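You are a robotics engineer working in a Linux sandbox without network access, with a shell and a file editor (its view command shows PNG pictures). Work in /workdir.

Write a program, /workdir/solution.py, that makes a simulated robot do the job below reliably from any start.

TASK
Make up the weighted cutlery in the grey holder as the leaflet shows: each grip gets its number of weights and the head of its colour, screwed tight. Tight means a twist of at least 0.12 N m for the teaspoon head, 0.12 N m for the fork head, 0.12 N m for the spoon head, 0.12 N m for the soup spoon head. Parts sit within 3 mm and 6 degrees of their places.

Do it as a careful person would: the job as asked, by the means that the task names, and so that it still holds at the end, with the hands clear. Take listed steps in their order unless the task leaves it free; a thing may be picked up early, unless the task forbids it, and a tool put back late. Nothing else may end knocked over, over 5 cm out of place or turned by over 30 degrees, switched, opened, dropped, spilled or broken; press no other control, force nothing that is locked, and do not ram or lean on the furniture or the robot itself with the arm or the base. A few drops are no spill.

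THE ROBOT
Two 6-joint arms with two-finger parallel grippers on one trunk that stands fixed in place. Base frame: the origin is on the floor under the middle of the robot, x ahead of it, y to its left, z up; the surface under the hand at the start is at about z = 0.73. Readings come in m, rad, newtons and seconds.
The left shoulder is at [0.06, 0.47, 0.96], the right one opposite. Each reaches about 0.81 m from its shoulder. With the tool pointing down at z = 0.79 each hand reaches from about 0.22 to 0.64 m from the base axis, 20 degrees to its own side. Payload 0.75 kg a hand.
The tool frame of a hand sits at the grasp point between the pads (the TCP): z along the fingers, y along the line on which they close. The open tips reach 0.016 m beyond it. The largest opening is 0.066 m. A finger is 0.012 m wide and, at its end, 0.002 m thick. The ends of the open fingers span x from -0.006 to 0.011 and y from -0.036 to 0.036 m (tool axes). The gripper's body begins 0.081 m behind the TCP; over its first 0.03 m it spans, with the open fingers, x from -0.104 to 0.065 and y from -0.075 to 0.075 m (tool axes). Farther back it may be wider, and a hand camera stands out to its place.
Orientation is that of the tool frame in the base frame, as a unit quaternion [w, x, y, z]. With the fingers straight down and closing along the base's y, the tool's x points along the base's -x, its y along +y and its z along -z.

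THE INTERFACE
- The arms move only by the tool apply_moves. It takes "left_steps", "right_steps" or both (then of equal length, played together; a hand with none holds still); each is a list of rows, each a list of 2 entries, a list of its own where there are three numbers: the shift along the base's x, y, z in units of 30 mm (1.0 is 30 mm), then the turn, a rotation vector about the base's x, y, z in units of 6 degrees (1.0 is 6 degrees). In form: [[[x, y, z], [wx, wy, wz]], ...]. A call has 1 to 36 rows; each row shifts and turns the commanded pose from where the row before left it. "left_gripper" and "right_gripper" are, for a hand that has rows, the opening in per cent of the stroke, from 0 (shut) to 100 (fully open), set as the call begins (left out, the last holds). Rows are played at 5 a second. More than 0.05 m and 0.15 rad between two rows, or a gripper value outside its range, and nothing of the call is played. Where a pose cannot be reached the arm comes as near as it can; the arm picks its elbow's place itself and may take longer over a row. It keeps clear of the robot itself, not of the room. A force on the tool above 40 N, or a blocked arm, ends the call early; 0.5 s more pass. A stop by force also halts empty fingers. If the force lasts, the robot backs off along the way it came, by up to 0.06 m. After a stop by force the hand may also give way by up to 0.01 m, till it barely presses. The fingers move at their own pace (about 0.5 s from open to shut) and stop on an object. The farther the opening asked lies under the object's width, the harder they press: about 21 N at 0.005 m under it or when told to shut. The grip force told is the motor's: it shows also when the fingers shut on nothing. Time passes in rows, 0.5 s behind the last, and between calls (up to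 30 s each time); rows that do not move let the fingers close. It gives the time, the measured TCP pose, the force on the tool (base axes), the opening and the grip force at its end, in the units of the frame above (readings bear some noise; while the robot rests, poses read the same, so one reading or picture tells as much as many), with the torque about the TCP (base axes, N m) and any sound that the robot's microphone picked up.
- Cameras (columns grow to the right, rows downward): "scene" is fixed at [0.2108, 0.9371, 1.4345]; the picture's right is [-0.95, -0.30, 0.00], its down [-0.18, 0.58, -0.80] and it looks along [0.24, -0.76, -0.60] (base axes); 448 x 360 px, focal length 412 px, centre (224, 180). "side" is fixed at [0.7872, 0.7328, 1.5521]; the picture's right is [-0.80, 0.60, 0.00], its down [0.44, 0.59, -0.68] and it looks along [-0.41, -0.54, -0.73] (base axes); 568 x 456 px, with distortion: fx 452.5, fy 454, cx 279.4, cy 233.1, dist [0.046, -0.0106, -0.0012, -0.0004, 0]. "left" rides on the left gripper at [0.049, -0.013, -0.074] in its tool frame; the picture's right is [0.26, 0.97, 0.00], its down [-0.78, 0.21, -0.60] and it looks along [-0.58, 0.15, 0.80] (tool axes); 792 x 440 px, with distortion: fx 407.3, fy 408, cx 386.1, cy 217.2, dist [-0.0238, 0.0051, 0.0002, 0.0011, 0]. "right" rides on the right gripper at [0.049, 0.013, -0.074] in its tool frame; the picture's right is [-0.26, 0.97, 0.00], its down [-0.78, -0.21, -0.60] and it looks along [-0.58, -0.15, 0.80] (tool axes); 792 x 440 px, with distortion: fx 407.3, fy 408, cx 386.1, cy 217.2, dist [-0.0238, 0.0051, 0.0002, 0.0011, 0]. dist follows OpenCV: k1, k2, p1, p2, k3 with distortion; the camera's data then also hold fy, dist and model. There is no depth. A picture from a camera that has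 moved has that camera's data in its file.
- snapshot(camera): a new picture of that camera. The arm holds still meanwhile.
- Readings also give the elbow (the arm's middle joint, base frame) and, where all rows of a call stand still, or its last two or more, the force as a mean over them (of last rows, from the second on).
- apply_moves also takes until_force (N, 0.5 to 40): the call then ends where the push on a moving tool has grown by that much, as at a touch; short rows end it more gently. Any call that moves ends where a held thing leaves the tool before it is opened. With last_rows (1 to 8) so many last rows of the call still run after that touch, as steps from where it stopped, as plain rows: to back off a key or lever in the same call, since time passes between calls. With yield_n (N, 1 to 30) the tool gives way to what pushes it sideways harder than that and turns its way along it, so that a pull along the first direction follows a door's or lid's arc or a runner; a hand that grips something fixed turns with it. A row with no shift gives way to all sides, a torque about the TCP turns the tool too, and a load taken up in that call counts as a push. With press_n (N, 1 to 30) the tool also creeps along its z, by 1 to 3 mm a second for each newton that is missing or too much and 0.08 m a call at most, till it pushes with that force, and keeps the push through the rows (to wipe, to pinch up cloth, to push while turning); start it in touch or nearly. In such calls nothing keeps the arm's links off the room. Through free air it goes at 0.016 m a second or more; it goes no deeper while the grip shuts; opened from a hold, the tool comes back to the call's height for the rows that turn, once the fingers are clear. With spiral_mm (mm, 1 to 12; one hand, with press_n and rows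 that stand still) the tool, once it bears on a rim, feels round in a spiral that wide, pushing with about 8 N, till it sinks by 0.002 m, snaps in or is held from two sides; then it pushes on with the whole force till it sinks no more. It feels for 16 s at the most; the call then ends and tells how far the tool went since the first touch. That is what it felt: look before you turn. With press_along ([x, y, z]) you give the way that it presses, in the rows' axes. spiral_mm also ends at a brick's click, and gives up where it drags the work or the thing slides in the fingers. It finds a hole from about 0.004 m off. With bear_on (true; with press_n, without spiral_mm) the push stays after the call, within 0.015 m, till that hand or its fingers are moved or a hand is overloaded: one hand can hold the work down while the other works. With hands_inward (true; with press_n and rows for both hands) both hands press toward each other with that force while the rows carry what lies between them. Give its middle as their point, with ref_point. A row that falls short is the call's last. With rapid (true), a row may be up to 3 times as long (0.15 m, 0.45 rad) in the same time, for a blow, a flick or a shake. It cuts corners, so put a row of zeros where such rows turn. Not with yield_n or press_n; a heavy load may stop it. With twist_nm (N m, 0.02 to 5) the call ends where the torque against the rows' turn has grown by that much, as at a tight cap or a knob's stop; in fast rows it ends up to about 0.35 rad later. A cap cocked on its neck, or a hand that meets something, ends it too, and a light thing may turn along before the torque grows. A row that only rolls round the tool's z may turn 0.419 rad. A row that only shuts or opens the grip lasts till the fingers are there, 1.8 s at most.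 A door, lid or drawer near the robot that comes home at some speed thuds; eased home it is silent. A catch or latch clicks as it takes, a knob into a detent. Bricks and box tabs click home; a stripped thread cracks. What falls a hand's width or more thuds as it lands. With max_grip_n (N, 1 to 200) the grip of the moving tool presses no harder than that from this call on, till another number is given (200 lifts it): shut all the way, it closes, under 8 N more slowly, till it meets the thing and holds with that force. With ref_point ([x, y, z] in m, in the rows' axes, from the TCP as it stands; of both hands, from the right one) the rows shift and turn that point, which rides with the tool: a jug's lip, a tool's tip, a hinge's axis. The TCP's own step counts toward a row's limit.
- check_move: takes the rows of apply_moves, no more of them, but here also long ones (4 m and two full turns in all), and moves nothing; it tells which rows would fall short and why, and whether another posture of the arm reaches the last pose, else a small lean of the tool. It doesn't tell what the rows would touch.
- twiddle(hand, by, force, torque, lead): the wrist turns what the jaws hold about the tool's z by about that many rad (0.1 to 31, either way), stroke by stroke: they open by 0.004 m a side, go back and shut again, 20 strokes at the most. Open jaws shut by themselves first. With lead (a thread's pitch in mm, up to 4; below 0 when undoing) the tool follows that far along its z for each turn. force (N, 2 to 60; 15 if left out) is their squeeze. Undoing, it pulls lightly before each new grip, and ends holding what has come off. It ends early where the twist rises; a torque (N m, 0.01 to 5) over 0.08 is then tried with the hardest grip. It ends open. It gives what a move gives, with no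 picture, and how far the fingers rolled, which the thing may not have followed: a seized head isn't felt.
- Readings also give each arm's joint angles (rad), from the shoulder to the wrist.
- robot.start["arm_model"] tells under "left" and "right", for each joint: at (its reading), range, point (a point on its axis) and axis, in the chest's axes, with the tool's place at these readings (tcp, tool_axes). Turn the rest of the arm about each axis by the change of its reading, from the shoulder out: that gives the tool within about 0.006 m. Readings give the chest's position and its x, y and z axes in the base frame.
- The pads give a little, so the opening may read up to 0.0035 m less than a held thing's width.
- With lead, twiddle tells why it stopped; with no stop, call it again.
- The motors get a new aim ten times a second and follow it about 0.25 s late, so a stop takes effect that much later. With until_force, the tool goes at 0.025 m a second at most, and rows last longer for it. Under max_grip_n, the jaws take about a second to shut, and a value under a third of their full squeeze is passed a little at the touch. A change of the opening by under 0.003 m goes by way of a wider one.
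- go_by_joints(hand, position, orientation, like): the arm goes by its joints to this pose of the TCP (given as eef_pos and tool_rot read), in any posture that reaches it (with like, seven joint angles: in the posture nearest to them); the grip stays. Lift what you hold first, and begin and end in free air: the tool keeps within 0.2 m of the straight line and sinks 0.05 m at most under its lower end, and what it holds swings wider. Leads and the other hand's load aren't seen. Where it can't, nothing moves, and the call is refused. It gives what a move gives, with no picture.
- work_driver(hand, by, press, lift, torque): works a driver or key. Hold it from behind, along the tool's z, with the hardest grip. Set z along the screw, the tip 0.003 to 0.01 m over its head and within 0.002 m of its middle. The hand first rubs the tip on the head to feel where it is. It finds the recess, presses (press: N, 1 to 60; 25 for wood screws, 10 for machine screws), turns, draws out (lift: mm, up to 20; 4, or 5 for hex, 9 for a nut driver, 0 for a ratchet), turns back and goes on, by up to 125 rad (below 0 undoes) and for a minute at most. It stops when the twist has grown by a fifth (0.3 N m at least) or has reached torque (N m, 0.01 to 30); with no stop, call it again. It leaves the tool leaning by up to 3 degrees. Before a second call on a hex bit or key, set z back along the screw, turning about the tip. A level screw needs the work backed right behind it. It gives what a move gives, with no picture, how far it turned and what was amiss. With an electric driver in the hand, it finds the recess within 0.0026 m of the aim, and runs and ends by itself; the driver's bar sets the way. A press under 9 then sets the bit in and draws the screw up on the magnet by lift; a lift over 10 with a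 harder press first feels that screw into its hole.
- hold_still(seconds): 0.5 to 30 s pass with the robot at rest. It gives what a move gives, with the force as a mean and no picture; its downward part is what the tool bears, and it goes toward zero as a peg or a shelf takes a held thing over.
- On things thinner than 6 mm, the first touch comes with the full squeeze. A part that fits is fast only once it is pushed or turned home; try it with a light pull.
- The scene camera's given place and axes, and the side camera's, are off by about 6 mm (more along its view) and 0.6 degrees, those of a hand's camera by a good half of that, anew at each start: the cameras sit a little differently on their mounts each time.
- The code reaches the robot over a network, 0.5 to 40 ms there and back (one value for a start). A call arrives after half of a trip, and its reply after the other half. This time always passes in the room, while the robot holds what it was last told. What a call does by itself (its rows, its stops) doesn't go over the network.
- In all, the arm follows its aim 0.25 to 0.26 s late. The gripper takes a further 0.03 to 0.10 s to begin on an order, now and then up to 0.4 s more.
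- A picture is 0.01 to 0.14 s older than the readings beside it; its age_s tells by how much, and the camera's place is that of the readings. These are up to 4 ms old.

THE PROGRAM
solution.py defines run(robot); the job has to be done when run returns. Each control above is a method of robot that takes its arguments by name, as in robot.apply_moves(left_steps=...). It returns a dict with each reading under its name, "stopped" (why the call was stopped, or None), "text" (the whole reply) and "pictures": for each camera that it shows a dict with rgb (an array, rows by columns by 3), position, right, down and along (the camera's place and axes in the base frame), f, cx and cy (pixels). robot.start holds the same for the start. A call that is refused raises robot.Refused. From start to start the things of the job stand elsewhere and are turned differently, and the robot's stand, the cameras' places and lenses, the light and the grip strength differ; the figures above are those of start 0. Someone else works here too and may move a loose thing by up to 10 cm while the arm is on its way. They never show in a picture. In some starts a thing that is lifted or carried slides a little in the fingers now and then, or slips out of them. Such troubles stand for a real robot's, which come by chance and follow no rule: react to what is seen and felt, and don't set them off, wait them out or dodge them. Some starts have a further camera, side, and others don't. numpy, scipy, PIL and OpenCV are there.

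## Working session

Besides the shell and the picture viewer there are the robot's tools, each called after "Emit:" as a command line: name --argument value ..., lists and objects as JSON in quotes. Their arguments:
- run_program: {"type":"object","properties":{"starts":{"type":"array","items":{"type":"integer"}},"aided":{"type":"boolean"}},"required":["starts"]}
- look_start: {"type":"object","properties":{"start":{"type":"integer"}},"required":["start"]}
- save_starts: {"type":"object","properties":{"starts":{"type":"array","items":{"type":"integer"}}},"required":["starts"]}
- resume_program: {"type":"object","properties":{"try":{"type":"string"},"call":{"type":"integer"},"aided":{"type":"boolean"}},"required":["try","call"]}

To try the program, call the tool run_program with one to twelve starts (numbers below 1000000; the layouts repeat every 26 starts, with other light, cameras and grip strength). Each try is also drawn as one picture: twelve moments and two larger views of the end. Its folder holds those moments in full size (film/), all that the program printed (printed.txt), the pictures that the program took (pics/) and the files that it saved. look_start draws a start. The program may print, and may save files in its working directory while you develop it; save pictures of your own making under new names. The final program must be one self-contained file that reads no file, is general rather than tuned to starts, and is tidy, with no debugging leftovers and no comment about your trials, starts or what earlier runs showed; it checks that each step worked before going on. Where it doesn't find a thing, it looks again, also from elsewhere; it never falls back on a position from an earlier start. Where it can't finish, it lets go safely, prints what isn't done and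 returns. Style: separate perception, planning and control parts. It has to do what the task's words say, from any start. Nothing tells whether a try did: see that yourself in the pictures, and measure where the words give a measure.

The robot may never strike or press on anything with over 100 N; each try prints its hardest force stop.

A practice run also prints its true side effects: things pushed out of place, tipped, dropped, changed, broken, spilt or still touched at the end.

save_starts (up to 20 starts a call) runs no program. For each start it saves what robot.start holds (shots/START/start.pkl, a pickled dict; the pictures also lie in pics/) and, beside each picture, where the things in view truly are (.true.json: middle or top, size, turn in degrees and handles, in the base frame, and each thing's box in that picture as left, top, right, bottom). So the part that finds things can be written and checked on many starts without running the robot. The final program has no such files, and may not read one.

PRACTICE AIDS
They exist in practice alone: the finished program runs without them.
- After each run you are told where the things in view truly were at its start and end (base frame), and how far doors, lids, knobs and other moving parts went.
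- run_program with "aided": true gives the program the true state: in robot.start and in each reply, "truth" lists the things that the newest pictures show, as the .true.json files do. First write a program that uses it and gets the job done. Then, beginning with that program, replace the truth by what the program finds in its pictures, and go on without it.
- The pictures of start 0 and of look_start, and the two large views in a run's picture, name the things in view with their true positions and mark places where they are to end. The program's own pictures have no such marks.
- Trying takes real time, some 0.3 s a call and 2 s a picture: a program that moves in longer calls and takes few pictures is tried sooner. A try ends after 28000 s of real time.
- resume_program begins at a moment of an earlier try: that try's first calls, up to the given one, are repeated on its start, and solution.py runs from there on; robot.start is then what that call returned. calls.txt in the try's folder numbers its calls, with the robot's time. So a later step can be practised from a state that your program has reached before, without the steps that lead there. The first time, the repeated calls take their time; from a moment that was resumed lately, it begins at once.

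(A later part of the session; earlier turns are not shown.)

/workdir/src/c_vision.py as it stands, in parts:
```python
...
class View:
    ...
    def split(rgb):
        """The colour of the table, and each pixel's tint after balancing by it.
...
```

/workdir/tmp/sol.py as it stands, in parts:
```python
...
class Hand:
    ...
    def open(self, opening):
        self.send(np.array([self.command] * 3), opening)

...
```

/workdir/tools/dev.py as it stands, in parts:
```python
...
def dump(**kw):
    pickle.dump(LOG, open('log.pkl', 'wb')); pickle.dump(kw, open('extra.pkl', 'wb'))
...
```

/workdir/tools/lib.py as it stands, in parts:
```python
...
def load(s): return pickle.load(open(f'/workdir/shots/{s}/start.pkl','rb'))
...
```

View /workdir/tmp/v.png

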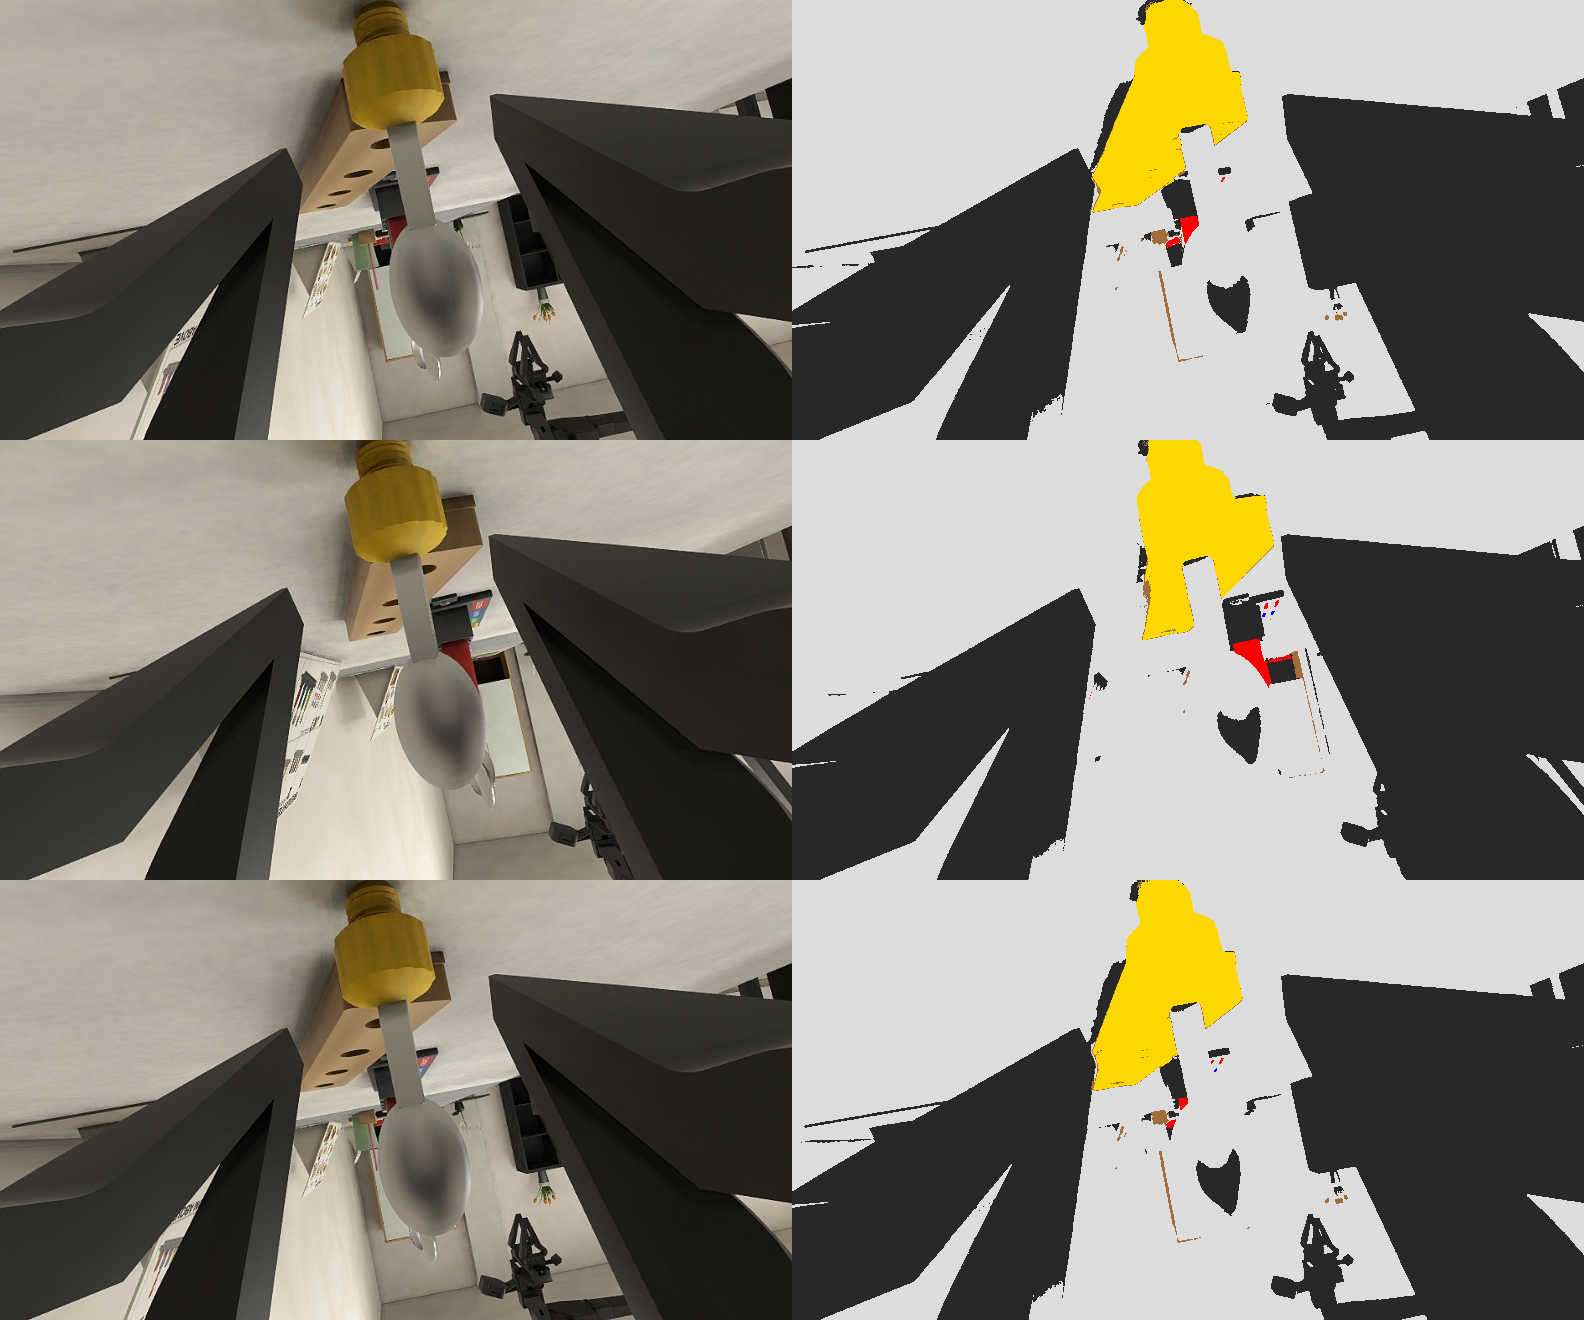

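```bash
cd /workdir; sed -n 1,300p src/e_planning.py
```

```text
# ======================================================================================
# Planning: clearances, routes and viewpoints
# ======================================================================================

OPEN = 66 * MM
PLATFORM_FRONT, PLATFORM_TOP = 0.19, 0.84
WALL_FROM_HOLDER, NEAREST_WALL = 0.775, -0.645
HAND_BOXES = np.array([[[-25, -77, -102], [25, 77, -69]], [[24, 2, -97], [63, 25, -71]],
                       [[-117, -30, -140], [-20, 30, -96]], [[-40, -40, -245], [40, 40, -100]]]) * MM
BODY_MARGIN, TIP_GIVE, FOREARM_RADIUS = 4 * MM, 2.5 * MM, 45 * MM
HEADROOM = TABLE_Z + 0.135


def bounding_planes(corners):
    """Twelve planes around a cloud of points that is roughly round about z."""
    normals = np.r_[lathe([(1, 0)], 8), [EZ, -EZ, EZ, -EZ]]
    return np.c_[normals, -(corners @ normals.T).max(0)]


class Figure:
    """A hand at an opening, with what it holds, as convex solids in the tool frame.

    Behind the fingers come the rail, the camera, a bracket and the wrist.
    """

    def __init__(self, arm, width, load=None, held_at=None, margin=BODY_MARGIN):
        self.arm = arm
        pieces = finger_bodies(width) + [box(*ends) * [1, np.sign(arm.mount[1, 3]), 1] for ends in HAND_BOXES]
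        solids = [faces(corners) for corners in pieces]
        margins = [0, 0, 0, 0] + [margin] * len(HAND_BOXES)
        self.corners = np.concatenate(pieces)
        self.margins = np.repeat([-TIP_GIVE] * 2 + margins[2:], 8)
        for cloud in bulk(load.kind, load.colour) if load else []:
            solids.append(planes_in(held_at, bounding_planes(cloud)))
            margins.append(0)
            self.corners = np.r_[self.corners, carried(held_at, cloud)]
        self.margins = np.r_[self.margins, np.zeros(len(self.corners) - len(self.margins))]
        self.solids = np.array(solids) - np.multiply.outer(margins, [0, 0, 0, 1])[:, None]


@functools.cache
def bare_hand(arm, width, margin=BODY_MARGIN):
    return Figure(arm, width, margin=margin)


class Room:
    """What there is to keep clear of: the things, the table, the robot's platform and the wall on the right."""

    def __init__(self, clouds, wall):
        self.clouds, self.wall = clouds, wall
        self.points = np.concatenate([np.zeros((0, 3)), *clouds.values()])

    @classmethod
    def of(cls, world):
        clouds = {thing: surface(thing) for thing in world.things}
        if world.leaflet is not None:
            corner, sides = world.leaflet[0], world.leaflet[[1, 2]] - world.leaflet[0]
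            clouds["leaflet"] = corner + grid(np.linspace(0, 1, 32), np.linspace(0, 1, 22)) @ sides
        return cls(clouds, world.holder.pose[1, 3] - WALL_FROM_HOLDER if world.holder else NEAREST_WALL)

    def without(self, *things):
        return Room({key: cloud for key, cloud in self.clouds.items() if key not in things}, self.wall)

    def along_with(self, *things):
        return Room({**self.clouds, **{thing: surface(thing) for thing in things}}, self.wall)

    def forearm_clearance(self, arm, joints):
        elbows, wrists = np.moveaxis(arm.chain(joints)[0][:, 2:4], 1, 0)
        offsets = self.points[self.points[:, 2] > wrists[:, 2].min() - 2 * FOREARM_RADIUS][::3] - wrists[:, None]
        along = np.einsum("npc,nc->np", offsets, unit(elbows - wrists))
        squares = np.sum(offsets ** 2, 2) - np.clip(along, 0, arm.forearm) * along
        return np.sqrt(np.maximum(squares.min(1, initial=1.0), 0)) - FOREARM_RADIUS

    def clearance(self, figure, joints):
        """For each posture, the least distance from the figure and the forearm to anything, up to 30 mm."""
        if len(joints) == 0:
            return np.zeros(0)
        arm = figure.arm
        tools = arm.true_pose(joints)
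        corners = carried(tools, figure.corners)
        x, y, z = np.moveaxis(corners, -1, 0)
        fixed = np.min([z - TABLE_Z, y - self.wall, np.maximum(x - PLATFORM_FRONT, z - PLATFORM_TOP),
                        np.maximum(TABLE_AREA[1, 1] + 0.03 - y, z - 1.0)], 0)
        least = np.minimum(np.minimum((fixed - figure.margins).min(1), self.forearm_clearance(arm, joints)), 0.03)
        planes = figure.solids.transpose(1, 0, 2).reshape(-1, 4).astype(np.float32)
        low, high = corners.min(1) - 0.03, corners.max(1) + 0.03
        points = self.points[np.all((self.points > low.min(0)) & (self.points < high.max(0)), 1)]
        own_low, own_high = figure.corners.min(0), figure.corners.max(0)
        for k, back in enumerate(inverse(tools)):
            if least[k] > 0:
                local, margin = carried(back, points), least[k] + BODY_MARGIN
                local = local[np.all((local > own_low - margin) & (local < own_high + margin), 1)]
                depths = (planes[:, :3] @ local.T.astype(np.float32) + planes[:, 3:]).reshape(12, -1)
                least[k] = depths.max(0).min(initial=least[k])
        return least


def line(start, end, step=0.01):
    """Tool poses along the straight way from one pose to another, both included."""
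    twist = difference(end, start)
    count = int(max(np.linalg.norm(twist[3:]) / step, np.linalg.norm(twist[:3]) / (5 * step))) + 2
    return nudged(start, np.outer(np.linspace(0, 1, count), twist))


def arc(tool, pivot, angle):
    """Tool poses along a turn about the vertical through a point."""
    return turned_about(tool, pivot, about(EZ, np.linspace(0, angle, 12)))


def joint_line(start, end):
    return np.linspace(start, end, int(np.abs(end - start).max() / 0.04) + 2)


def route(arm, room, figures, start, goal, wanted=0.02):
    """A way between two postures that keeps well clear, as legs of joint angles: up, across and down.

    The first figure holds on the way up, the second after it. A long way leads above the tallest parts
    if it can. Near its ends a way may be as tight as they are. Failing that, the least tight way is given.
    """
    def spare_along(path, rising):
        return np.r_[room.clearance(figures[0], path[rising]), room.clearance(figures[1], path[~rising])]

    ends = arm.true_pose(np.array([start, goal]))
    at_ends = spare_along(np.array([start, goal]), np.array([True, False])) - 1 * MM
    levels = ends[:, 2, 3].min() + np.arange(0, 0.33, 0.025)
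    if np.linalg.norm(ends[0, :2, 3] - ends[1, :2, 3]) > 0.08:
        hanging = (ends[:, 2, 3] - carried(ends, figures[1].corners)[..., 2].min(1)).max()
        levels = np.r_[levels[levels >= HEADROOM + hanging], levels[levels < HEADROOM + hanging][::-1]]
    best, least_lack = None, 30.0
    inward, backward = unit((arm.shoulder - ends[:, :3, 3]) * [1, 1, 0]), -ends[:, :3, 2] * [1, 1, 0]
    for level, slants in itertools.product(levels, (0.0 * inward, 0.5 * inward, backward)):
        legs = []
        for joints, end, slant in zip((start, goal), ends, slants):
            rise = max(level - end[2, 3], 0.0)
            leg = arm.joints_for(line(end, shifted(end, rise * (EZ + slant)))) if rise else joints[None]
            legs.append(np.r_[joints[None], leg[1:]])
        if any(len(leg) > 1 and arm.slack(leg[1:]).min() < min(arm.slack(leg[0]), 0) - 0.05 for leg in legs):
            continue
        legs = [legs[0], joint_line(legs[0][-1], legs[1][-1]), legs[1][::-1]]
        path = np.concatenate(legs)
        apart = np.linalg.norm(difference(arm.true_pose(path)[:, None], ends) * [0.1, 0.1, 0.1, 1, 1, 1], axis=-1)
        needed = np.minimum((at_ends + 0.2 * np.maximum(apart - 0.025, 0)).min(1), wanted)
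        lack = 0.0
        for k in (2, 0, 1, 3):
            spare = spare_along(path[k::4], np.arange(k, len(path), 4) < len(legs[0]))
            lack = np.max((needed[k::4] - spare) / np.maximum(spare - 1.5 * MM, 1e-9), initial=lack)
            if lack >= least_lack:
                break
        if lack < least_lack:
            best, least_lack = legs, lack
        if least_lack < 0.15:
            break
    return best


def parking(arm):
    """A posture that keeps the hand high and out of the other arm's way."""
    return arm.joints_for(pose(tool_turn(0.0, 0.0), arm.shoulder + [0.24, 0.0, 0.09]))


class Lookout:
    """Chooses high viewpoints for an arm's camera that show what has been seen least."""

    def __init__(self, arm):
        self.arm = arm
        side = np.sign(arm.shoulder[1])
        choices = grid(np.arange(0.24, 0.6, 0.08), side * np.arange(-0.04, 0.6, 0.09), [1.0, 1.07],
                       np.array([-100, -50, 0, 50, 100]) * DEG, np.array([-25, -5, 15]) * DEG)
        azimuth = heading(choices[:, :2] - arm.shoulder[:2]) + choices[:, 3]
        joints = arm.joints_for(pose(tool_turn(azimuth, choices[:, 4]), choices[:, :3]))
        self.postures = joints[arm.slack(joints) > 0.15]
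        self.used = deque(maxlen=8)

    def shown(self, sample, points, joints):
        """How well each posture would show each point, judged with the fingers of a sample view."""
        cameras = self.arm.true_pose(joints) @ self.arm.camera_mount()
        places = carried(inverse(cameras), points)
        distance = np.linalg.norm(places, axis=-1)
        steep = (cameras[:, None, 2, 3] - points[:, 2]) / distance
        return sample.sight_of(places)[1] * np.minimum(0.42 * steep / distance, 1)

    def choose(self, room, sample, start, points, need):
        """The next posture, with a clear way from the start and on to parking, and how well it shows each point."""
        shown, hand = self.shown(sample, points, self.postures), bare_hand(self.arm, OPEN)
        novelty = np.min([np.full(len(self.postures), 1.5)]
                         + [np.linalg.norm((self.postures - used) * [2, 1, 1, 1, 1, 0.5], axis=1)
                            for used in self.used], 0)
        ranking = np.argsort(-(shown @ need) * novelty ** 0.5)
        parked = parking(self.arm)
        clear = (k for k in ranking if room.clearance(hand, joint_line(self.postures[k], parked)).min() > 0.025)
        best = next((k for k in itertools.islice(clear, 12)
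                     if route(self.arm, room, (hand, hand), start, self.postures[k])), ranking[0])
        self.used.append(self.postures[best])
        return self.postures[best], shown[best]


# ======================================================================================
# Planning: grasps and transfers
# ======================================================================================

Grasp = namedtuple("Grasp", "height depth widths opening lean roll", defaults=[0.0])
Pick = namedtuple("Pick", "thing arm grasp tool way_out held score")
Strokes = namedtuple("Strokes", "arm grasp first last")
STAND_OFF, RETREAT, FIRST_TURN = 45 * MM, 35 * MM, 30 * DEG
LIFT = {"grip": 42 * MM, "weight": 25 * MM, "head": 25 * MM}
WIDTHS = {"grip": (24.5, 29.5), "weight": (12, 17), "head": (23.5, 29)}
CLEAR_OF_BOWL = {"yellow": 33, "green": 38, "blue": 42, "red": 45}


def tool_on_part(grasp, azimuth):
    """The tool's pose in a part's frame: the pads, at the grasp's depth, cross the axis at its height."""
    turn = tool_turn(azimuth, grasp.lean) @ about(EZ, grasp.roll)
    return pose(turn, EZ * grasp.height - turn @ np.array([PAD_X, 0, grasp.depth]))


def grasps(height, depth, widths, opening, leans):
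    """Grasps from sizes in mm and leans in degrees. The widths bound what the shut fingers may read."""
    return [Grasp(height * MM, depth * MM, np.multiply(widths, MM), opening * MM, lean * DEG) for lean in leans]


def collar_leans(head, leans=(50, 46, 55, 42, 60, 38, 65, 34)):
    return [lean for lean in leans if lean >= CLEAR_OF_BOWL[head.colour]]


def usual_grasps(thing):
    """Ways to hold a part firmly enough to fit it, the most natural first."""
    if thing.upright:
        height, depth = {"grip": (92, 2), "weight": (14.5, 10), "head": (26, 8)}[thing.kind]
        leans = collar_leans(thing) if thing.kind == "head" else [10, 0, 20, 30, -10, 38, -20, 45, -30, 52]
    else:
        height, depth = {"grip": (75, 7), "weight": (13, 11), "head": (24, 7)}[thing.kind]
        leans = [50, 55, 60, 45, 70, 80, -40, -50]
    return grasps(height, depth, WIDTHS[thing.kind], 2 * HALF_WIDTH[thing.kind] / MM + 18, leans)


def lying_grasps(thing):
    """Ways to fetch a part that lies badly: anywhere along it, from any side, and askew if need be."""
    spots = {"grip": [(75, 28), (33, 28), (96, 28), (12, 28)], "weight": [(10, 18)], "head": [(22, 27), (45, 6)]}
    rolls = [0, 20, -20, 35, -35] + [90, 70, -70, 55, -55] * (thing.kind == "weight")
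    return [grasp._replace(roll=roll * DEG)
            for roll, (height, width) in itertools.product(rolls, spots[thing.kind])
            for grasp in grasps(height, 11, (width / 5, 1.5 * width + 3), width + 17 + 14 * askew(roll * DEG),
                                [*range(-130, -35, 10), *range(40, 135, 10)])]


def askew(roll):
    return abs(np.sin(2 * roll))


def far_grasps(thing):
    """Ways to fetch a standing part that is hard to get at: by its very top."""
    if thing.kind != "head":
        height, depth, opening = {"grip": (98, 8, 44), "weight": (18.5, 12, 27)}[thing.kind]
        return grasps(height, depth, WIDTHS[thing.kind], opening, range(22, 66, 2))
    top, wide = HEAD_LENGTH[thing.colour] / MM, 2 * BOWL_RADIUS[thing.colour] / MM
    return grasps(top - 20, 8, (0.6, wide + 2), wide + 14, range(30, 76, 4))


def holds_body(thing, grasp):
    """Whether a grasp is on the coloured body, which the camera then sees, and not on a head's bowl."""
    return grasp.height < 2 * thing.shape.middle[2]


def azimuths(kind, step=10):
    return np.arange(0, 360, 90 if kind == "grip" else step) * DEG


def backed(tool, distance=STAND_OFF):
    return shifted(tool, -distance * tool[..., :3, 2])


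def merits(arm, stages, least_slack=0.04):
    """How good each of several candidates is; minus infinity where it can't be done.

    A stage is (room, figure, tool poses, least clearance), with one pose for each candidate.
    """
    joints = np.array([arm.joints_for(tools) for _, _, tools, _ in stages])
    slack = arm.slack(joints).min(0)
    fit = (slack > least_slack) & (np.abs(joints - joints[0]).max((0, 2)) < 1.1)
    spare = np.full(len(slack), 10 * MM)
    for (room, figure, _, least), postures in zip(stages, joints):
        spare[fit] = np.minimum(spare[fit], room.clearance(figure, postures[fit]) - least)
        fit &= spare > 0
    twist = np.nan_to_num(np.abs(joints[0][:, [3, 5]])) @ [0.25, 0.12]
    return np.where(fit, np.sqrt(np.maximum(spare, 0) / (10 * MM)) + np.minimum(slack / 0.3, 1) - twist, -np.inf)


class Place:
    """Where a part is to go: a pose on an anchor, how deep in an opening, and the turn it gets there."""

    def __init__(self, anchor, offset, depth=0.0, turn=0.0):
        self.anchor, self.offset, self.depth, self.turn = anchor, offset, depth, turn
        self.standing = offset[2, 2] > 0.8
        self.hover = depth + (16 if self.standing else 34) * MM

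    @classmethod
    def socket(cls, holder, colour):
        return cls(holder, pose(place=socket_place(colour)), SOCKET_RIM - PLATE_TOP)

    @classmethod
```

```bash
cd /workdir; sed -n 300,600p src/e_planning.py
```

```text
    @classmethod
    def bore(cls, grip, kind):
        depth, turn = (6 * MM, 0.0) if kind == "weight" else (GRIP_LENGTH - HEAD_SEAT - THREAD_LENGTH, FIRST_TURN)
        return cls(grip, pose(place=EZ * (GRIP_LENGTH - depth)), depth, turn)

    @property
    def pose(self):
        return self.anchor.pose @ self.offset if self.anchor else self.offset

    def choices(self, arm, room, thing, grasp, held):
        """Tool poses that put a held part here, and their merits."""
        spins, nearly = (azimuths(thing.kind), 5 * MM) if self.standing else (np.zeros(1), 25 * MM)
        tools, turned = (self.pose @ pose(about(EZ, spins - turn)) @ inverse(held) for turn in (0.0, self.turn))
        hand, laden = bare_hand(arm, grasp.opening), Figure(arm, grasp.widths[1] - 1.5 * MM, thing, held)
        stages = [(room, hand, turned, 0.5 * MM), (room, hand, backed(turned, RETREAT), 3 * MM),
                  (room, laden, shifted(tools, EZ * self.hover), 3 * MM),
                  (room.without(self.anchor), laden, shifted(tools, EZ * nearly), 3 * MM)]
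        return tools, merits(arm, stages)


def squared(frame, grasp, tool):
    """The pose that a part has once the pads have shut on it; if they come askew, they turn it."""
    skew = wrapped(heading(tool[:3, 1]) - heading(frame[:3, 2]), np.pi / 2) if grasp.roll else 0.0
    return turned_about(frame, carried(frame, EZ * grasp.height), about(EZ, skew))


def possible_picks(arms, room, thing, caution=0.0, far=False):
    """For each arm and grasp the best way to take a part; the room includes the part.

    A far grasp is approached from above, and may go closer to things and to the joints' ends.
    """
    choices = usual_grasps if not far else far_grasps if thing.upright else lying_grasps
    step, margin, slack = (3, 1 * MM, 0.005) if far else (10, BODY_MARGIN, 0.04)
    rest = room.without(thing)
    for (rank, grasp), arm, frame in itertools.product(enumerate(choices(thing)), arms, thing.frames()):
        hand, tools = bare_hand(arm, grasp.opening, margin), frame @ tool_on_part(grasp, azimuths(thing.kind, step))
        tools = tools[(np.abs(tools[:, 2, 1]) < 0.6) & (tools[:, 2, 2] < 0)]
        if len(tools) == 0:
            continue
        ways_out = STAND_OFF * (np.tile(EZ, (len(tools), 1)) if far else -tools[:, :3, 2])
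        scores = merits(arm, [(room, hand, tools, 1.5 * MM + caution),
                              (room, hand, shifted(tools, ways_out / 2), 2 * MM + caution),
                              (room, hand, shifted(tools, ways_out), 4 * MM),
                              (rest, hand, shifted(tools, EZ * LIFT[thing.kind]), 2 * MM)], slack)
        best = scores.argmax()
        if np.isfinite(scores[best]):
            held = inverse(tools[best]) @ squared(frame, grasp, tools[best])
            yield Pick(thing, arm, grasp, tools[best], ways_out[best], held,
                       scores[best] - (askew(grasp.roll) if far else 0.1 * rank))


def retargeted(pick, planned_for, frame):
    """A pick's tool pose for its part in another pose. A round part's spin is unknown and left out."""
    if pick.thing.kind != "grip":
        frame = pose(aligning(planned_for[:3, 2], frame[:3, 2]) @ planned_for[:3, :3], frame[:3, 3])
    return frame @ inverse(planned_for) @ pick.tool


def off_table(tool, opening):
    """A tool pose raised as far as it takes to keep the fingertips off the table."""
    lowest = carried(tool, np.concatenate(finger_bodies(opening)))[:, 2].min()
    return shifted(tool, EZ * max(TABLE_Z + 1 * MM - lowest, 0.0))


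def vantage(room, pick):
    """A tool pose near the start of a pick's approach from which the camera has the part's coloured body in view."""
    thing, arm, grasp = pick.thing, pick.arm, pick.grasp
    height = grasp.height if holds_body(thing, grasp) else COLLAR_TOP - 8 * MM
    tilts, backs, drops = grid(np.arange(0, 50, 10) * DEG, STAND_OFF * np.arange(1, 4, 0.5), [0, 0.02, 0.04]).T
    aimed = shifted(pick.tool, (height - grasp.height) * thing.pose[:3, 2]) @ pose(about(EY, tilts))
    tools = aimed @ pose(place=np.outer(drops, EX) - np.outer(backs, EZ))
    _, down, along = carried(inverse(tools @ arm.camera_mount()), carried(thing.pose, EZ * height)).T
    clear = np.isfinite(merits(arm, [(room, bare_hand(arm, grasp.opening), tools, 4 * MM)]))
    return tools[np.argmin(backs + drops + 0.1 * tilts + (down < -0.38 * along) + 2 * ~clear)]


def end_views(arms, room, grip):
    """For each end of a lying grip that can be looked into: its side, -1 or 1, an arm and a tool pose."""
    azimuth, lean, across, distance = grid(np.arange(0, 360, 15) * DEG, np.arange(-75, 76, 15) * DEG,
                                           [-0.6, 0, 0.6], [0.18, 0.24, 0.32]).T
    rays = unit(np.c_[across, np.full(len(across), -0.3), np.ones(len(across))])
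    for height, side in GRIP_ENDS:
        end, options = carried(grip.pose, EZ * height), []
        offsets = room.without(grip).points - end
        offsets = offsets[np.linalg.norm(offsets, axis=1) < 0.2]
        for arm in arms:
            turns = tool_turn(azimuth, lean) @ arm.camera_mount()[:3, :3]
            sights = -times(turns, rays)
            facing = side * sights @ grip.pose[:3, 2]
            free = facing > 0.55
            squares = np.sum(offsets ** 2, 1) - np.maximum(sights[free] @ offsets.T, 0) ** 2
            free[free] = squares.min(1, initial=1.0) > (11 * MM) ** 2
            tools = (pose(turns, end + sights * distance[:, None]) @ inverse(arm.camera_mount()))[free]
            if len(tools):
                scores = merits(arm, [(room, bare_hand(arm, OPEN), tools, 12 * MM)], 0.1)
                scores += 6 * np.minimum(facing[free], 0.85) - 4 * distance[free]
                options += [(scores.max(), arm, tools[scores.argmax()])] * bool(np.isfinite(scores.max()))
        if options:
            yield side, *max(options, key=lambda option: option[0])[1:]


def best_pick(picks, room, place):
    """Of the picks of one part, the one that serves best for a place, or None."""
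    best, best_score = None, -np.inf
    for pick in picks:
        if best_score > pick.score + 1.8:
            break
        _, scores = place.choices(pick.arm, room.without(pick.thing), pick.thing, pick.grasp, pick.held)
        score = pick.score + scores.max()
        if score > best_score:
            best, best_score = pick, score
    return best


def free_places(room, thing):
    """Places on the table, in reach of both arms, where a part could rest for a while; best first.

    A lying part may also be laid down again, turned another way; a grip has to, till its bore is found.
    """
    spots = grid(np.arange(0.27, 0.46, 0.02), np.arange(-0.40, 0.50, 0.02), [TABLE_Z])
    gaps = np.array([np.linalg.norm(room.points[::2, :2] - spot[:2], axis=1).min(initial=1.0) for spot in spots])
    scores = (np.minimum(np.minimum(gaps, spots[:, 0] - PLATFORM_FRONT - 0.04), 0.08)
              - 0.12 * np.linalg.norm(spots[:, :2] - [0.35, 0.0], axis=1))
    chosen = []
    for spot in spots[[k for k in np.argsort(-scores) if gaps[k] > 0.035]]:
        if len(chosen) < 20 and all(np.linalg.norm(spot - other) > 0.05 for other in chosen):
            chosen.append(spot)
    yaws = np.array([0, 30, 60] if thing.kind == "grip" else [0]) * DEG
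    frames = [pose(about(EZ, yaw), spot) for spot in chosen for yaw in yaws if thing.end_known]
    for spot, yaw in itertools.product([] if thing.upright else chosen, np.arange(2, 10) * 45 * DEG):
        axis = thing.pose[:3, 2]
        turn = about(EZ, yaw - heading(axis)) @ aligning(axis, unit(axis * [1, 1, 0])) @ thing.pose[:3, :3]
        frames.append(pose(turn, spot + EZ * HALF_WIDTH[thing.kind] - turn @ thing.shape.middle))
    return [Place(None, frame) for frame in frames]


class Mover:
    """Plans the next move, a pick and its target, in the known world; some seated parts may count as loose."""

    ORDER = ("grip", "weight", "head")

    def __init__(self, world, seated=()):
        self.arms, self.room = list(world.arms.values()), Room.of(world)
        self.loose = [thing for kind in self.ORDER for thing in world.loose(kind)] + list(seated)
        self.grips = {colour: Thing("grip", colour, Place.socket(world.holder, colour).pose) for colour in RECIPE}

    def picks(self, room, thing, caution=0.0, far=False):
        return sorted(possible_picks(self.arms, room, thing, caution, far), key=lambda pick: -pick.score)

    def can_take(self, room, thing, caution=0.0):
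        return any(possible_picks(self.arms, room, thing, caution))

    def can_fetch(self, room, thing):
        return self.can_take(room, thing) or any(possible_picks(self.arms, room, thing, far=True))

    def can_put(self, room, thing, place):
        room, standing = room.without(thing), Thing(thing.kind, thing.colour, pose())
        merit = (place.choices(arm, room, standing, grasp, inverse(tool_on_part(grasp, 0.0)))[1].max()
                 for grasp in usual_grasps(standing) for arm in self.arms)
        return any(map(np.isfinite, merit))

    def when_due(self, room, thing):
        """A room as it will be when a part's turn comes: earlier parts used up, the holder filled."""
        earlier = self.ORDER[:self.ORDER.index(thing.kind)]
        others = [grip for grip in self.grips.values() if grip.colour != thing.colour]
        filling = {"grip": others, "weight": others, "head": [*self.grips.values(), *map(head_on, others)]}
        return room.without(*[t for t in self.loose if t.kind in earlier]).along_with(*filling[thing.kind])

    def can_stand_up(self, room, thing):
        standing = pose(about(EZ, heading(thing.pose[:3, 2])), [*thing.middle[:2], TABLE_Z])
        return best_pick(self.picks(room, thing, 1 * MM), room, Place(None, standing)) is not None

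    def aside(self, thing, suits):
        """A move to a free place where the part suits a purpose and can be taken again, or None.

        For a part that can't be stood up as it lies, it will do to lay it down so that it can.
        """
        stands = thing.upright
        for far in (False, True):
            picks = self.picks(self.room, thing, far=far)[:10]
            for stop in free_places(self.room, thing) if picks else []:
                pick = best_pick(picks, self.room, stop)
                if pick:
                    stands |= stop.standing
                    there = Thing(thing.kind, thing.colour, stop.pose)
                    after = self.room.without(thing).along_with(there)
                    if self.can_take(self.when_due(after, there), there, 2 * MM) and (
                            suits(after, there) or not stands and self.can_stand_up(after, there)):
                        return pick, stop
        return None

    def hindrances(self, spot, works, spared):
        """The fewest loose parts around a spot that have to go for works(room) to hold, nearest first."""
        distances = {t: np.linalg.norm((t.middle - spot)[:2]) for t in self.loose if t not in spared}
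        gone = sorted((t for t in distances if distances[t] < 0.25), key=distances.get)
        if not works(self.room.without(*gone)):
            return []
        for thing in gone[::-1]:
            rest = [t for t in gone if t is not thing]
            gone = rest if works(self.room.without(*rest)) else gone
        return gone

    def make_way(self, spot, works, spared, depth=2):
        """A move that takes away a hindrance, or else a part that keeps one from being taken, or None."""
        for _ in range(3):
            blockers = self.hindrances(spot, works, spared)
            moves = itertools.chain(
                (self.aside(t, lambda after, _: works(after.without(*blockers))) for t in blockers),
                (self.set_free(t, spared, depth - 1) for t in blockers if depth))
            move = next(filter(None, moves), None)
            if move or not blockers:
                return move
            spared = spared + blockers[:1]
        return None

    def set_free(self, thing, spared=(), depth=2):
        return self.make_way(thing.middle, lambda room: self.can_fetch(room, thing), [*spared, thing], depth)

    def around(self, thing):
        """The parts that keep one from being fetched."""
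        return self.hindrances(thing.middle, lambda room: self.can_fetch(room, thing), [thing])

    def towards(self, errands):
        """The next move for one of some (part, place) pairs, or None.

        If no part can go to its place at once, one is set down on the way, or room is made for it.
        """
        options = []
        for thing, place in errands:
            picks = self.picks(self.room, thing)
            pick = best_pick(picks, self.room, place)
            if pick:
                return pick, place
            options.append((thing, place, picks))
        for thing, place, picks in sorted(options, key=lambda option: not option[2]):
            if not self.can_put(self.room, thing, place):
                move = self.make_way(place.pose[:3, 3], lambda room: self.can_put(room, thing, place), [thing])
            else:
                move = self.aside(thing, lambda after, there: best_pick(self.picks(after, there, 1 * MM), after, place))
                move = move or self.set_free(thing)
            if move:
                return move
        return None

    def into_view(self, grip):
        """The next move that lays a grip where both its ends can be looked into, or None."""
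        return (self.aside(grip, lambda after, there: len(list(end_views(self.arms, after, there))) == 2)
                or self.set_free(grip))

    def walled_in(self):
        """The parts that could hardly be taken any more once the holder has filled up."""
        bare = self.room.without(*self.loose)
        return [thing for thing in self.loose
                if not self.can_take(self.when_due(bare, thing).along_with(thing), thing, 1.5 * MM)]

    def clearing(self, parts):
        """The next move that gets one of some parts out into the open, or None."""
        moves = itertools.chain((self.aside(thing, lambda *_: True) for thing in parts), map(self.set_free, parts))
        return next(filter(None, moves), None)


def plan_strokes(arms, room, grip):
    """The arm, grasp and widest range of azimuths for turning a grip's head; the room is without that head."""
    head = head_on(grip)
    room, best, widest = room.along_with(head), None, 15 * DEG
    angles = np.arange(180, -180, -5) * DEG
    for grasp, arm in itertools.product(grasps(27.5, 8, WIDTHS["head"], 41, collar_leans(head)), arms):
        hand, tools = bare_hand(arm, grasp.opening), head.pose @ tool_on_part(grasp, angles)
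        joints = arm.joints_for(tools)
        fit = (arm.slack(joints) > 0.12) & (np.abs(joints - np.roll(joints, 1, 0)).max(1) < 0.25)
        fit[fit] = room.clearance(hand, joints[fit]) > 3 * MM
        for good, run in itertools.groupby(range(len(angles)), lambda k: fit[k]):
            run = list(run)
            excess = max(len(run) - 29, 0) // 2
            first, last = angles[run[excess]], angles[run[-1 - excess]]
            if good and first - last > widest + 6 * DEG:
                entry = backed(head.pose @ tool_on_part(grasp, np.array([(first + last) / 2])))
                if np.isfinite(merits(arm, [(room, hand, entry, 4 * MM)])[0]):
                    best, widest = Strokes(arm, grasp, first, last), first - last
    return best


def head_order(arms, room, grips):
    """The order of the heads in which the finished ones hinder the turning of the others least."""
    @functools.cache
    def effort(grip, before):
        strokes = plan_strokes(arms, room.along_with(*map(head_on, before)), grip)
        return 1 / (strokes.first - strokes.last) if strokes else 100.0

    return min(itertools.permutations(grips),
               key=lambda order: sum(effort(grip, frozenset(order[:k])) for k, grip in enumerate(order)))
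```

```bash
cd /workdir; ls -d runs/03*/pics | wc -l; nproc; cat > tmp/z2.py <<'E'
import cv2, numpy as np, sys, glob, pickle
from multiprocessing import Pool
cv2.setNumThreads(1)
def parts(f):
    rgb=cv2.imread(f)[...,::-1].copy()
    image = cv2.GaussianBlur(rgb, (0, 0), 0.6).astype(np.float32)
    sample = image[::4, ::4].reshape(-1, 3)
    plain = sample[sample.min(1) >= 0.7 * sample.max(1)]
    white = np.median(plain[plain.max(1) >= 0.6 * np.percentile(plain.max(1), 95)], 0) + 1
    h,s,v = cv2.split(cv2.cvtColor(image / white, cv2.COLOR_RGB2HSV))
    lit=s*v>0.05
    gold=lit&(h>=36)&(h<=62)&(s>.54)
    golden=gold|lit&(h>=26)&(h<=68)&(s>.28)
    n,p,st,_=cv2.connectedComponentsWithStats(golden.astype(np.uint8),connectivity=4)
    out=[]
    for k in range(1,n):
        if st[k,4]<150: continue
        x,y,w,hh=st[k,:4]; sl=np.s_[y:y+hh,x:x+w]; m=p[sl]==k
        g=gold[sl][m].mean()
        if g<0.05: continue
        pale=m&~gold[sl]
        hist=np.histogram(h[sl][pale],[26,30,33,35,36,37,38,39,40,42,45,50,68])[0]/m.sum()
        out.append((f,st[k],g,hist))
    return out
if __name__=='__main__':
    fs=[f for f in glob.glob('runs/03*/pics/*.png') if 'left' in f or 'right' in f]
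    print(len(fs))
    with Pool(4) as P: R=sum(P.map(parts,fs,20),[])
    pickle.dump(R,open('tmp/patches.pkl','wb'))
    print(len(R))
E
time python3 tmp/z2.py
```

```text
9
2
1037
3454
real	0m19.870s
user	0m31.468s
sys	0m6.158s
```

```bash
cd /workdir; cat > tmp/z3.py <<'E'
import cv2, numpy as np, pickle
R=pickle.load(open('tmp/patches.pkl','rb'))
np.set_printoptions(precision=3,suppress=True,linewidth=200)
g=np.array([r[2] for r in R]); H=np.array([r[3] for r in R]); A=np.array([r[1][4] for r in R])
print(np.histogram(g,np.arange(0,1.01,.05))[0])
m=g>.45
woody=H[:,:5].sum(1)   # hue<37
print(np.histogram(woody[m],[0,.01,.02,.04,.06,.08,.1,.15,.2,.3,.4,.6])[0])
print(H[m].mean(0))
idx=[k for k in np.argsort(-woody) if m[k]][:96]
tiles=[]
for k in idx:
    f,st,gg,h=R[k]; im=cv2.imread(f); x,y,w,hh=st[:4]; s=max(w,hh)//2+6; cx,cy=x+w//2,y+hh//2
    t=cv2.resize(cv2.getRectSubPix(im,(int(2*s),int(2*s)),(float(cx),float(cy))),(128,128))
    cv2.putText(t,f'{gg:.2f} {woody[k]:.2f}',(2,12),0,.4,(255,0,0),1); tiles.append(t)
cv2.imwrite('tmp/v.png',np.vstack([np.hstack(tiles[i:i+12]) for i in range(0,96,12)]))
E
python3 tmp/z3.py
```

```text
[  0  16   7   8   4   6  11  12   8  10  37  91 169 224 321 604 597 693 518 118]
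[2061  403  375  213  136   75   69   20   12   11    7]
[0.001 0.003 0.004 0.004 0.009 0.02  0.03  0.028 0.039 0.033 0.022 0.002]
```

View /workdir/tmp/v.png

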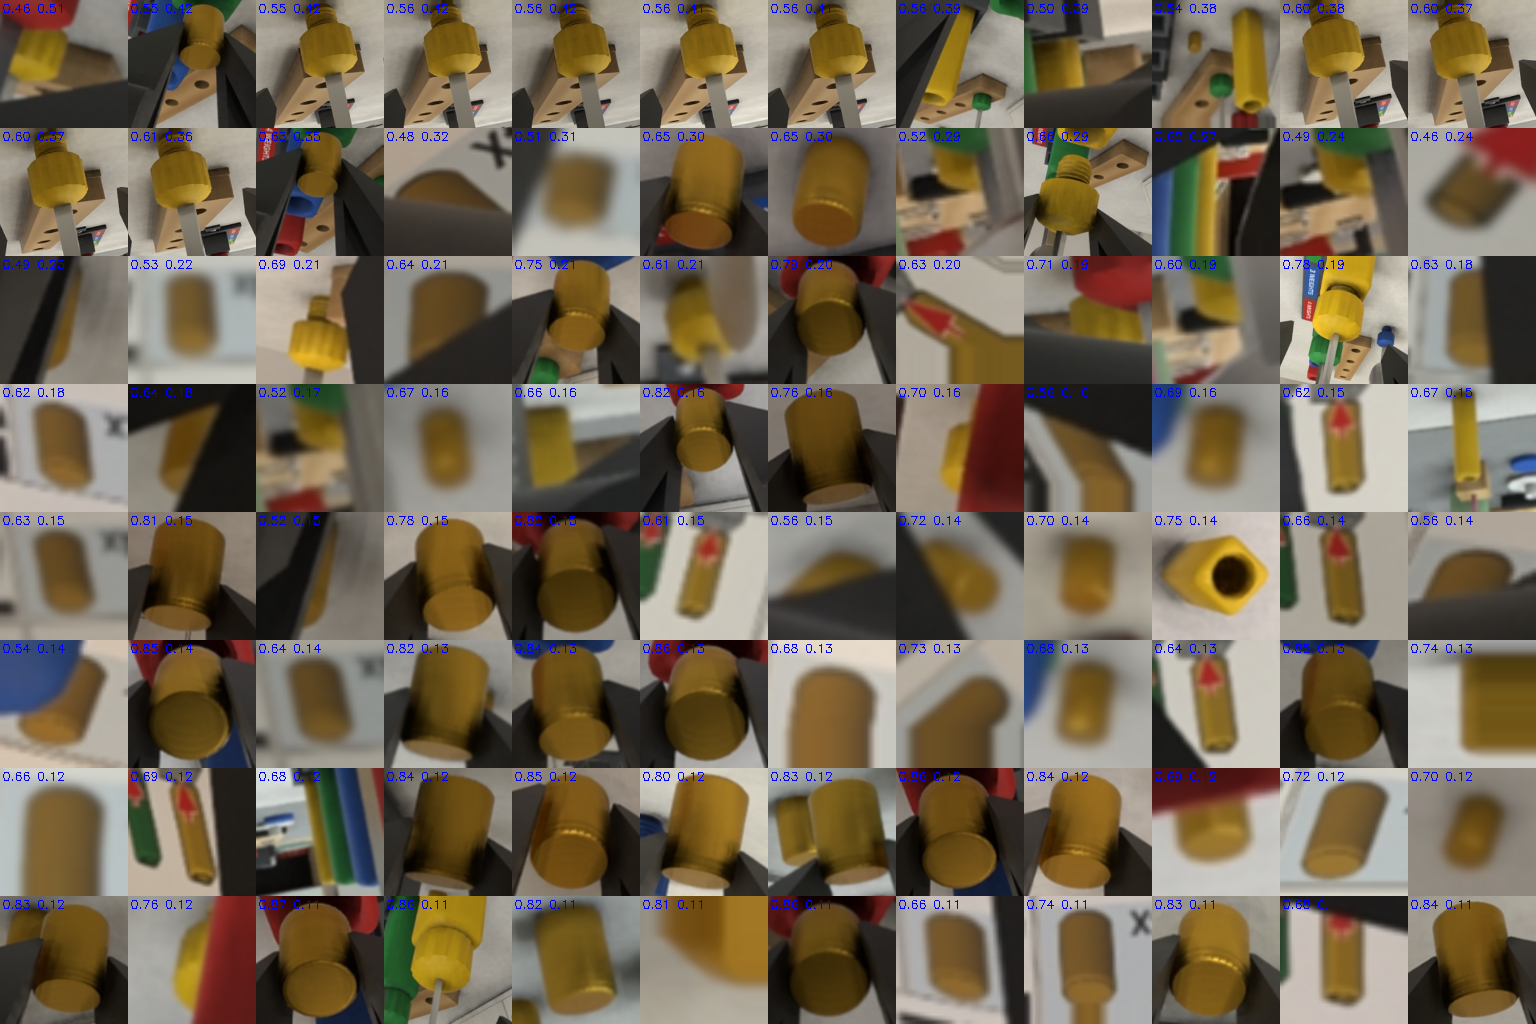

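```bash
cd /workdir; sed -i 's/out.append((f,st\[k\],g,hist))/out.append((f,st[k],g,hist,wd[sl][m].mean()))/; s/    out=\[\]/    out=[]; wd=cv2.morphologyEx((golden\&(h<37)\&(s<.54)).astype(np.uint8),cv2.MORPH_OPEN,np.ones((3,3)))>0/' tmp/z2.py; python3 tmp/z2.py; sed -i 's/^woody=.*/woody=np.array([r[4] for r in R])/' tmp/z3.py; python3 tmp/z3.py
```

```text
1037
3454
[  0  16   7   8   4   6  11  12   8  10  37  91 169 224 321 604 597 693 518 118]
[3292   28   12    8    9    5    5    4    4   14    1]
[0.001 0.003 0.004 0.004 0.009 0.02  0.03  0.028 0.039 0.033 0.022 0.002]Traceback (most recent call last):
  File "/workdir/tmp/z3.py", line 13, in <module>
    f,st,gg,h=R[k]; im=cv2.imread(f); x,y,w,hh=st[:4]; s=max(w,hh)//2+6; cx,cy=x+w//2,y+hh//2
    ^^^^^^^^^
ValueError: too many values to unpack (expected 4)
```

View /workdir/tmp/v.png

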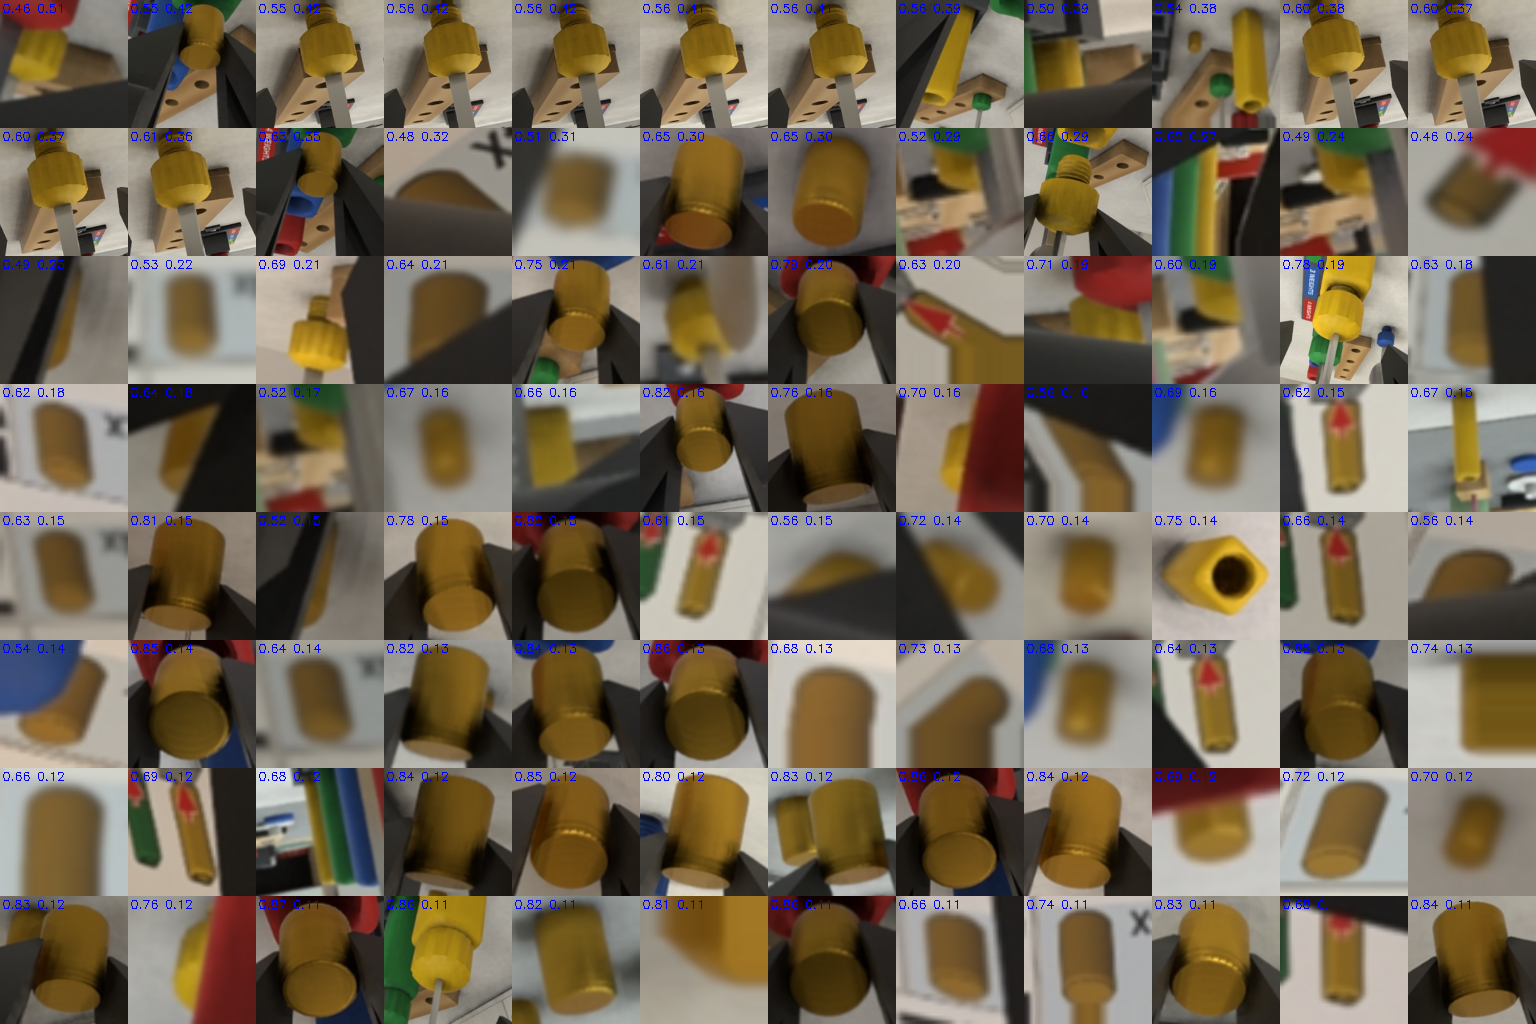

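```bash
cd /workdir; sed -i 's/f,st,gg,h=R\[k\]/f,st,gg,h,_=R[k]/' tmp/z3.py; python3 tmp/z3.py
```

```text
[  0  16   7   8   4   6  11  12   8  10  37  91 169 224 321 604 597 693 518 118]
[3292   28   12    8    9    5    5    4    4   14    1]
[0.001 0.003 0.004 0.004 0.009 0.02  0.03  0.028 0.039 0.033 0.022 0.002]
```

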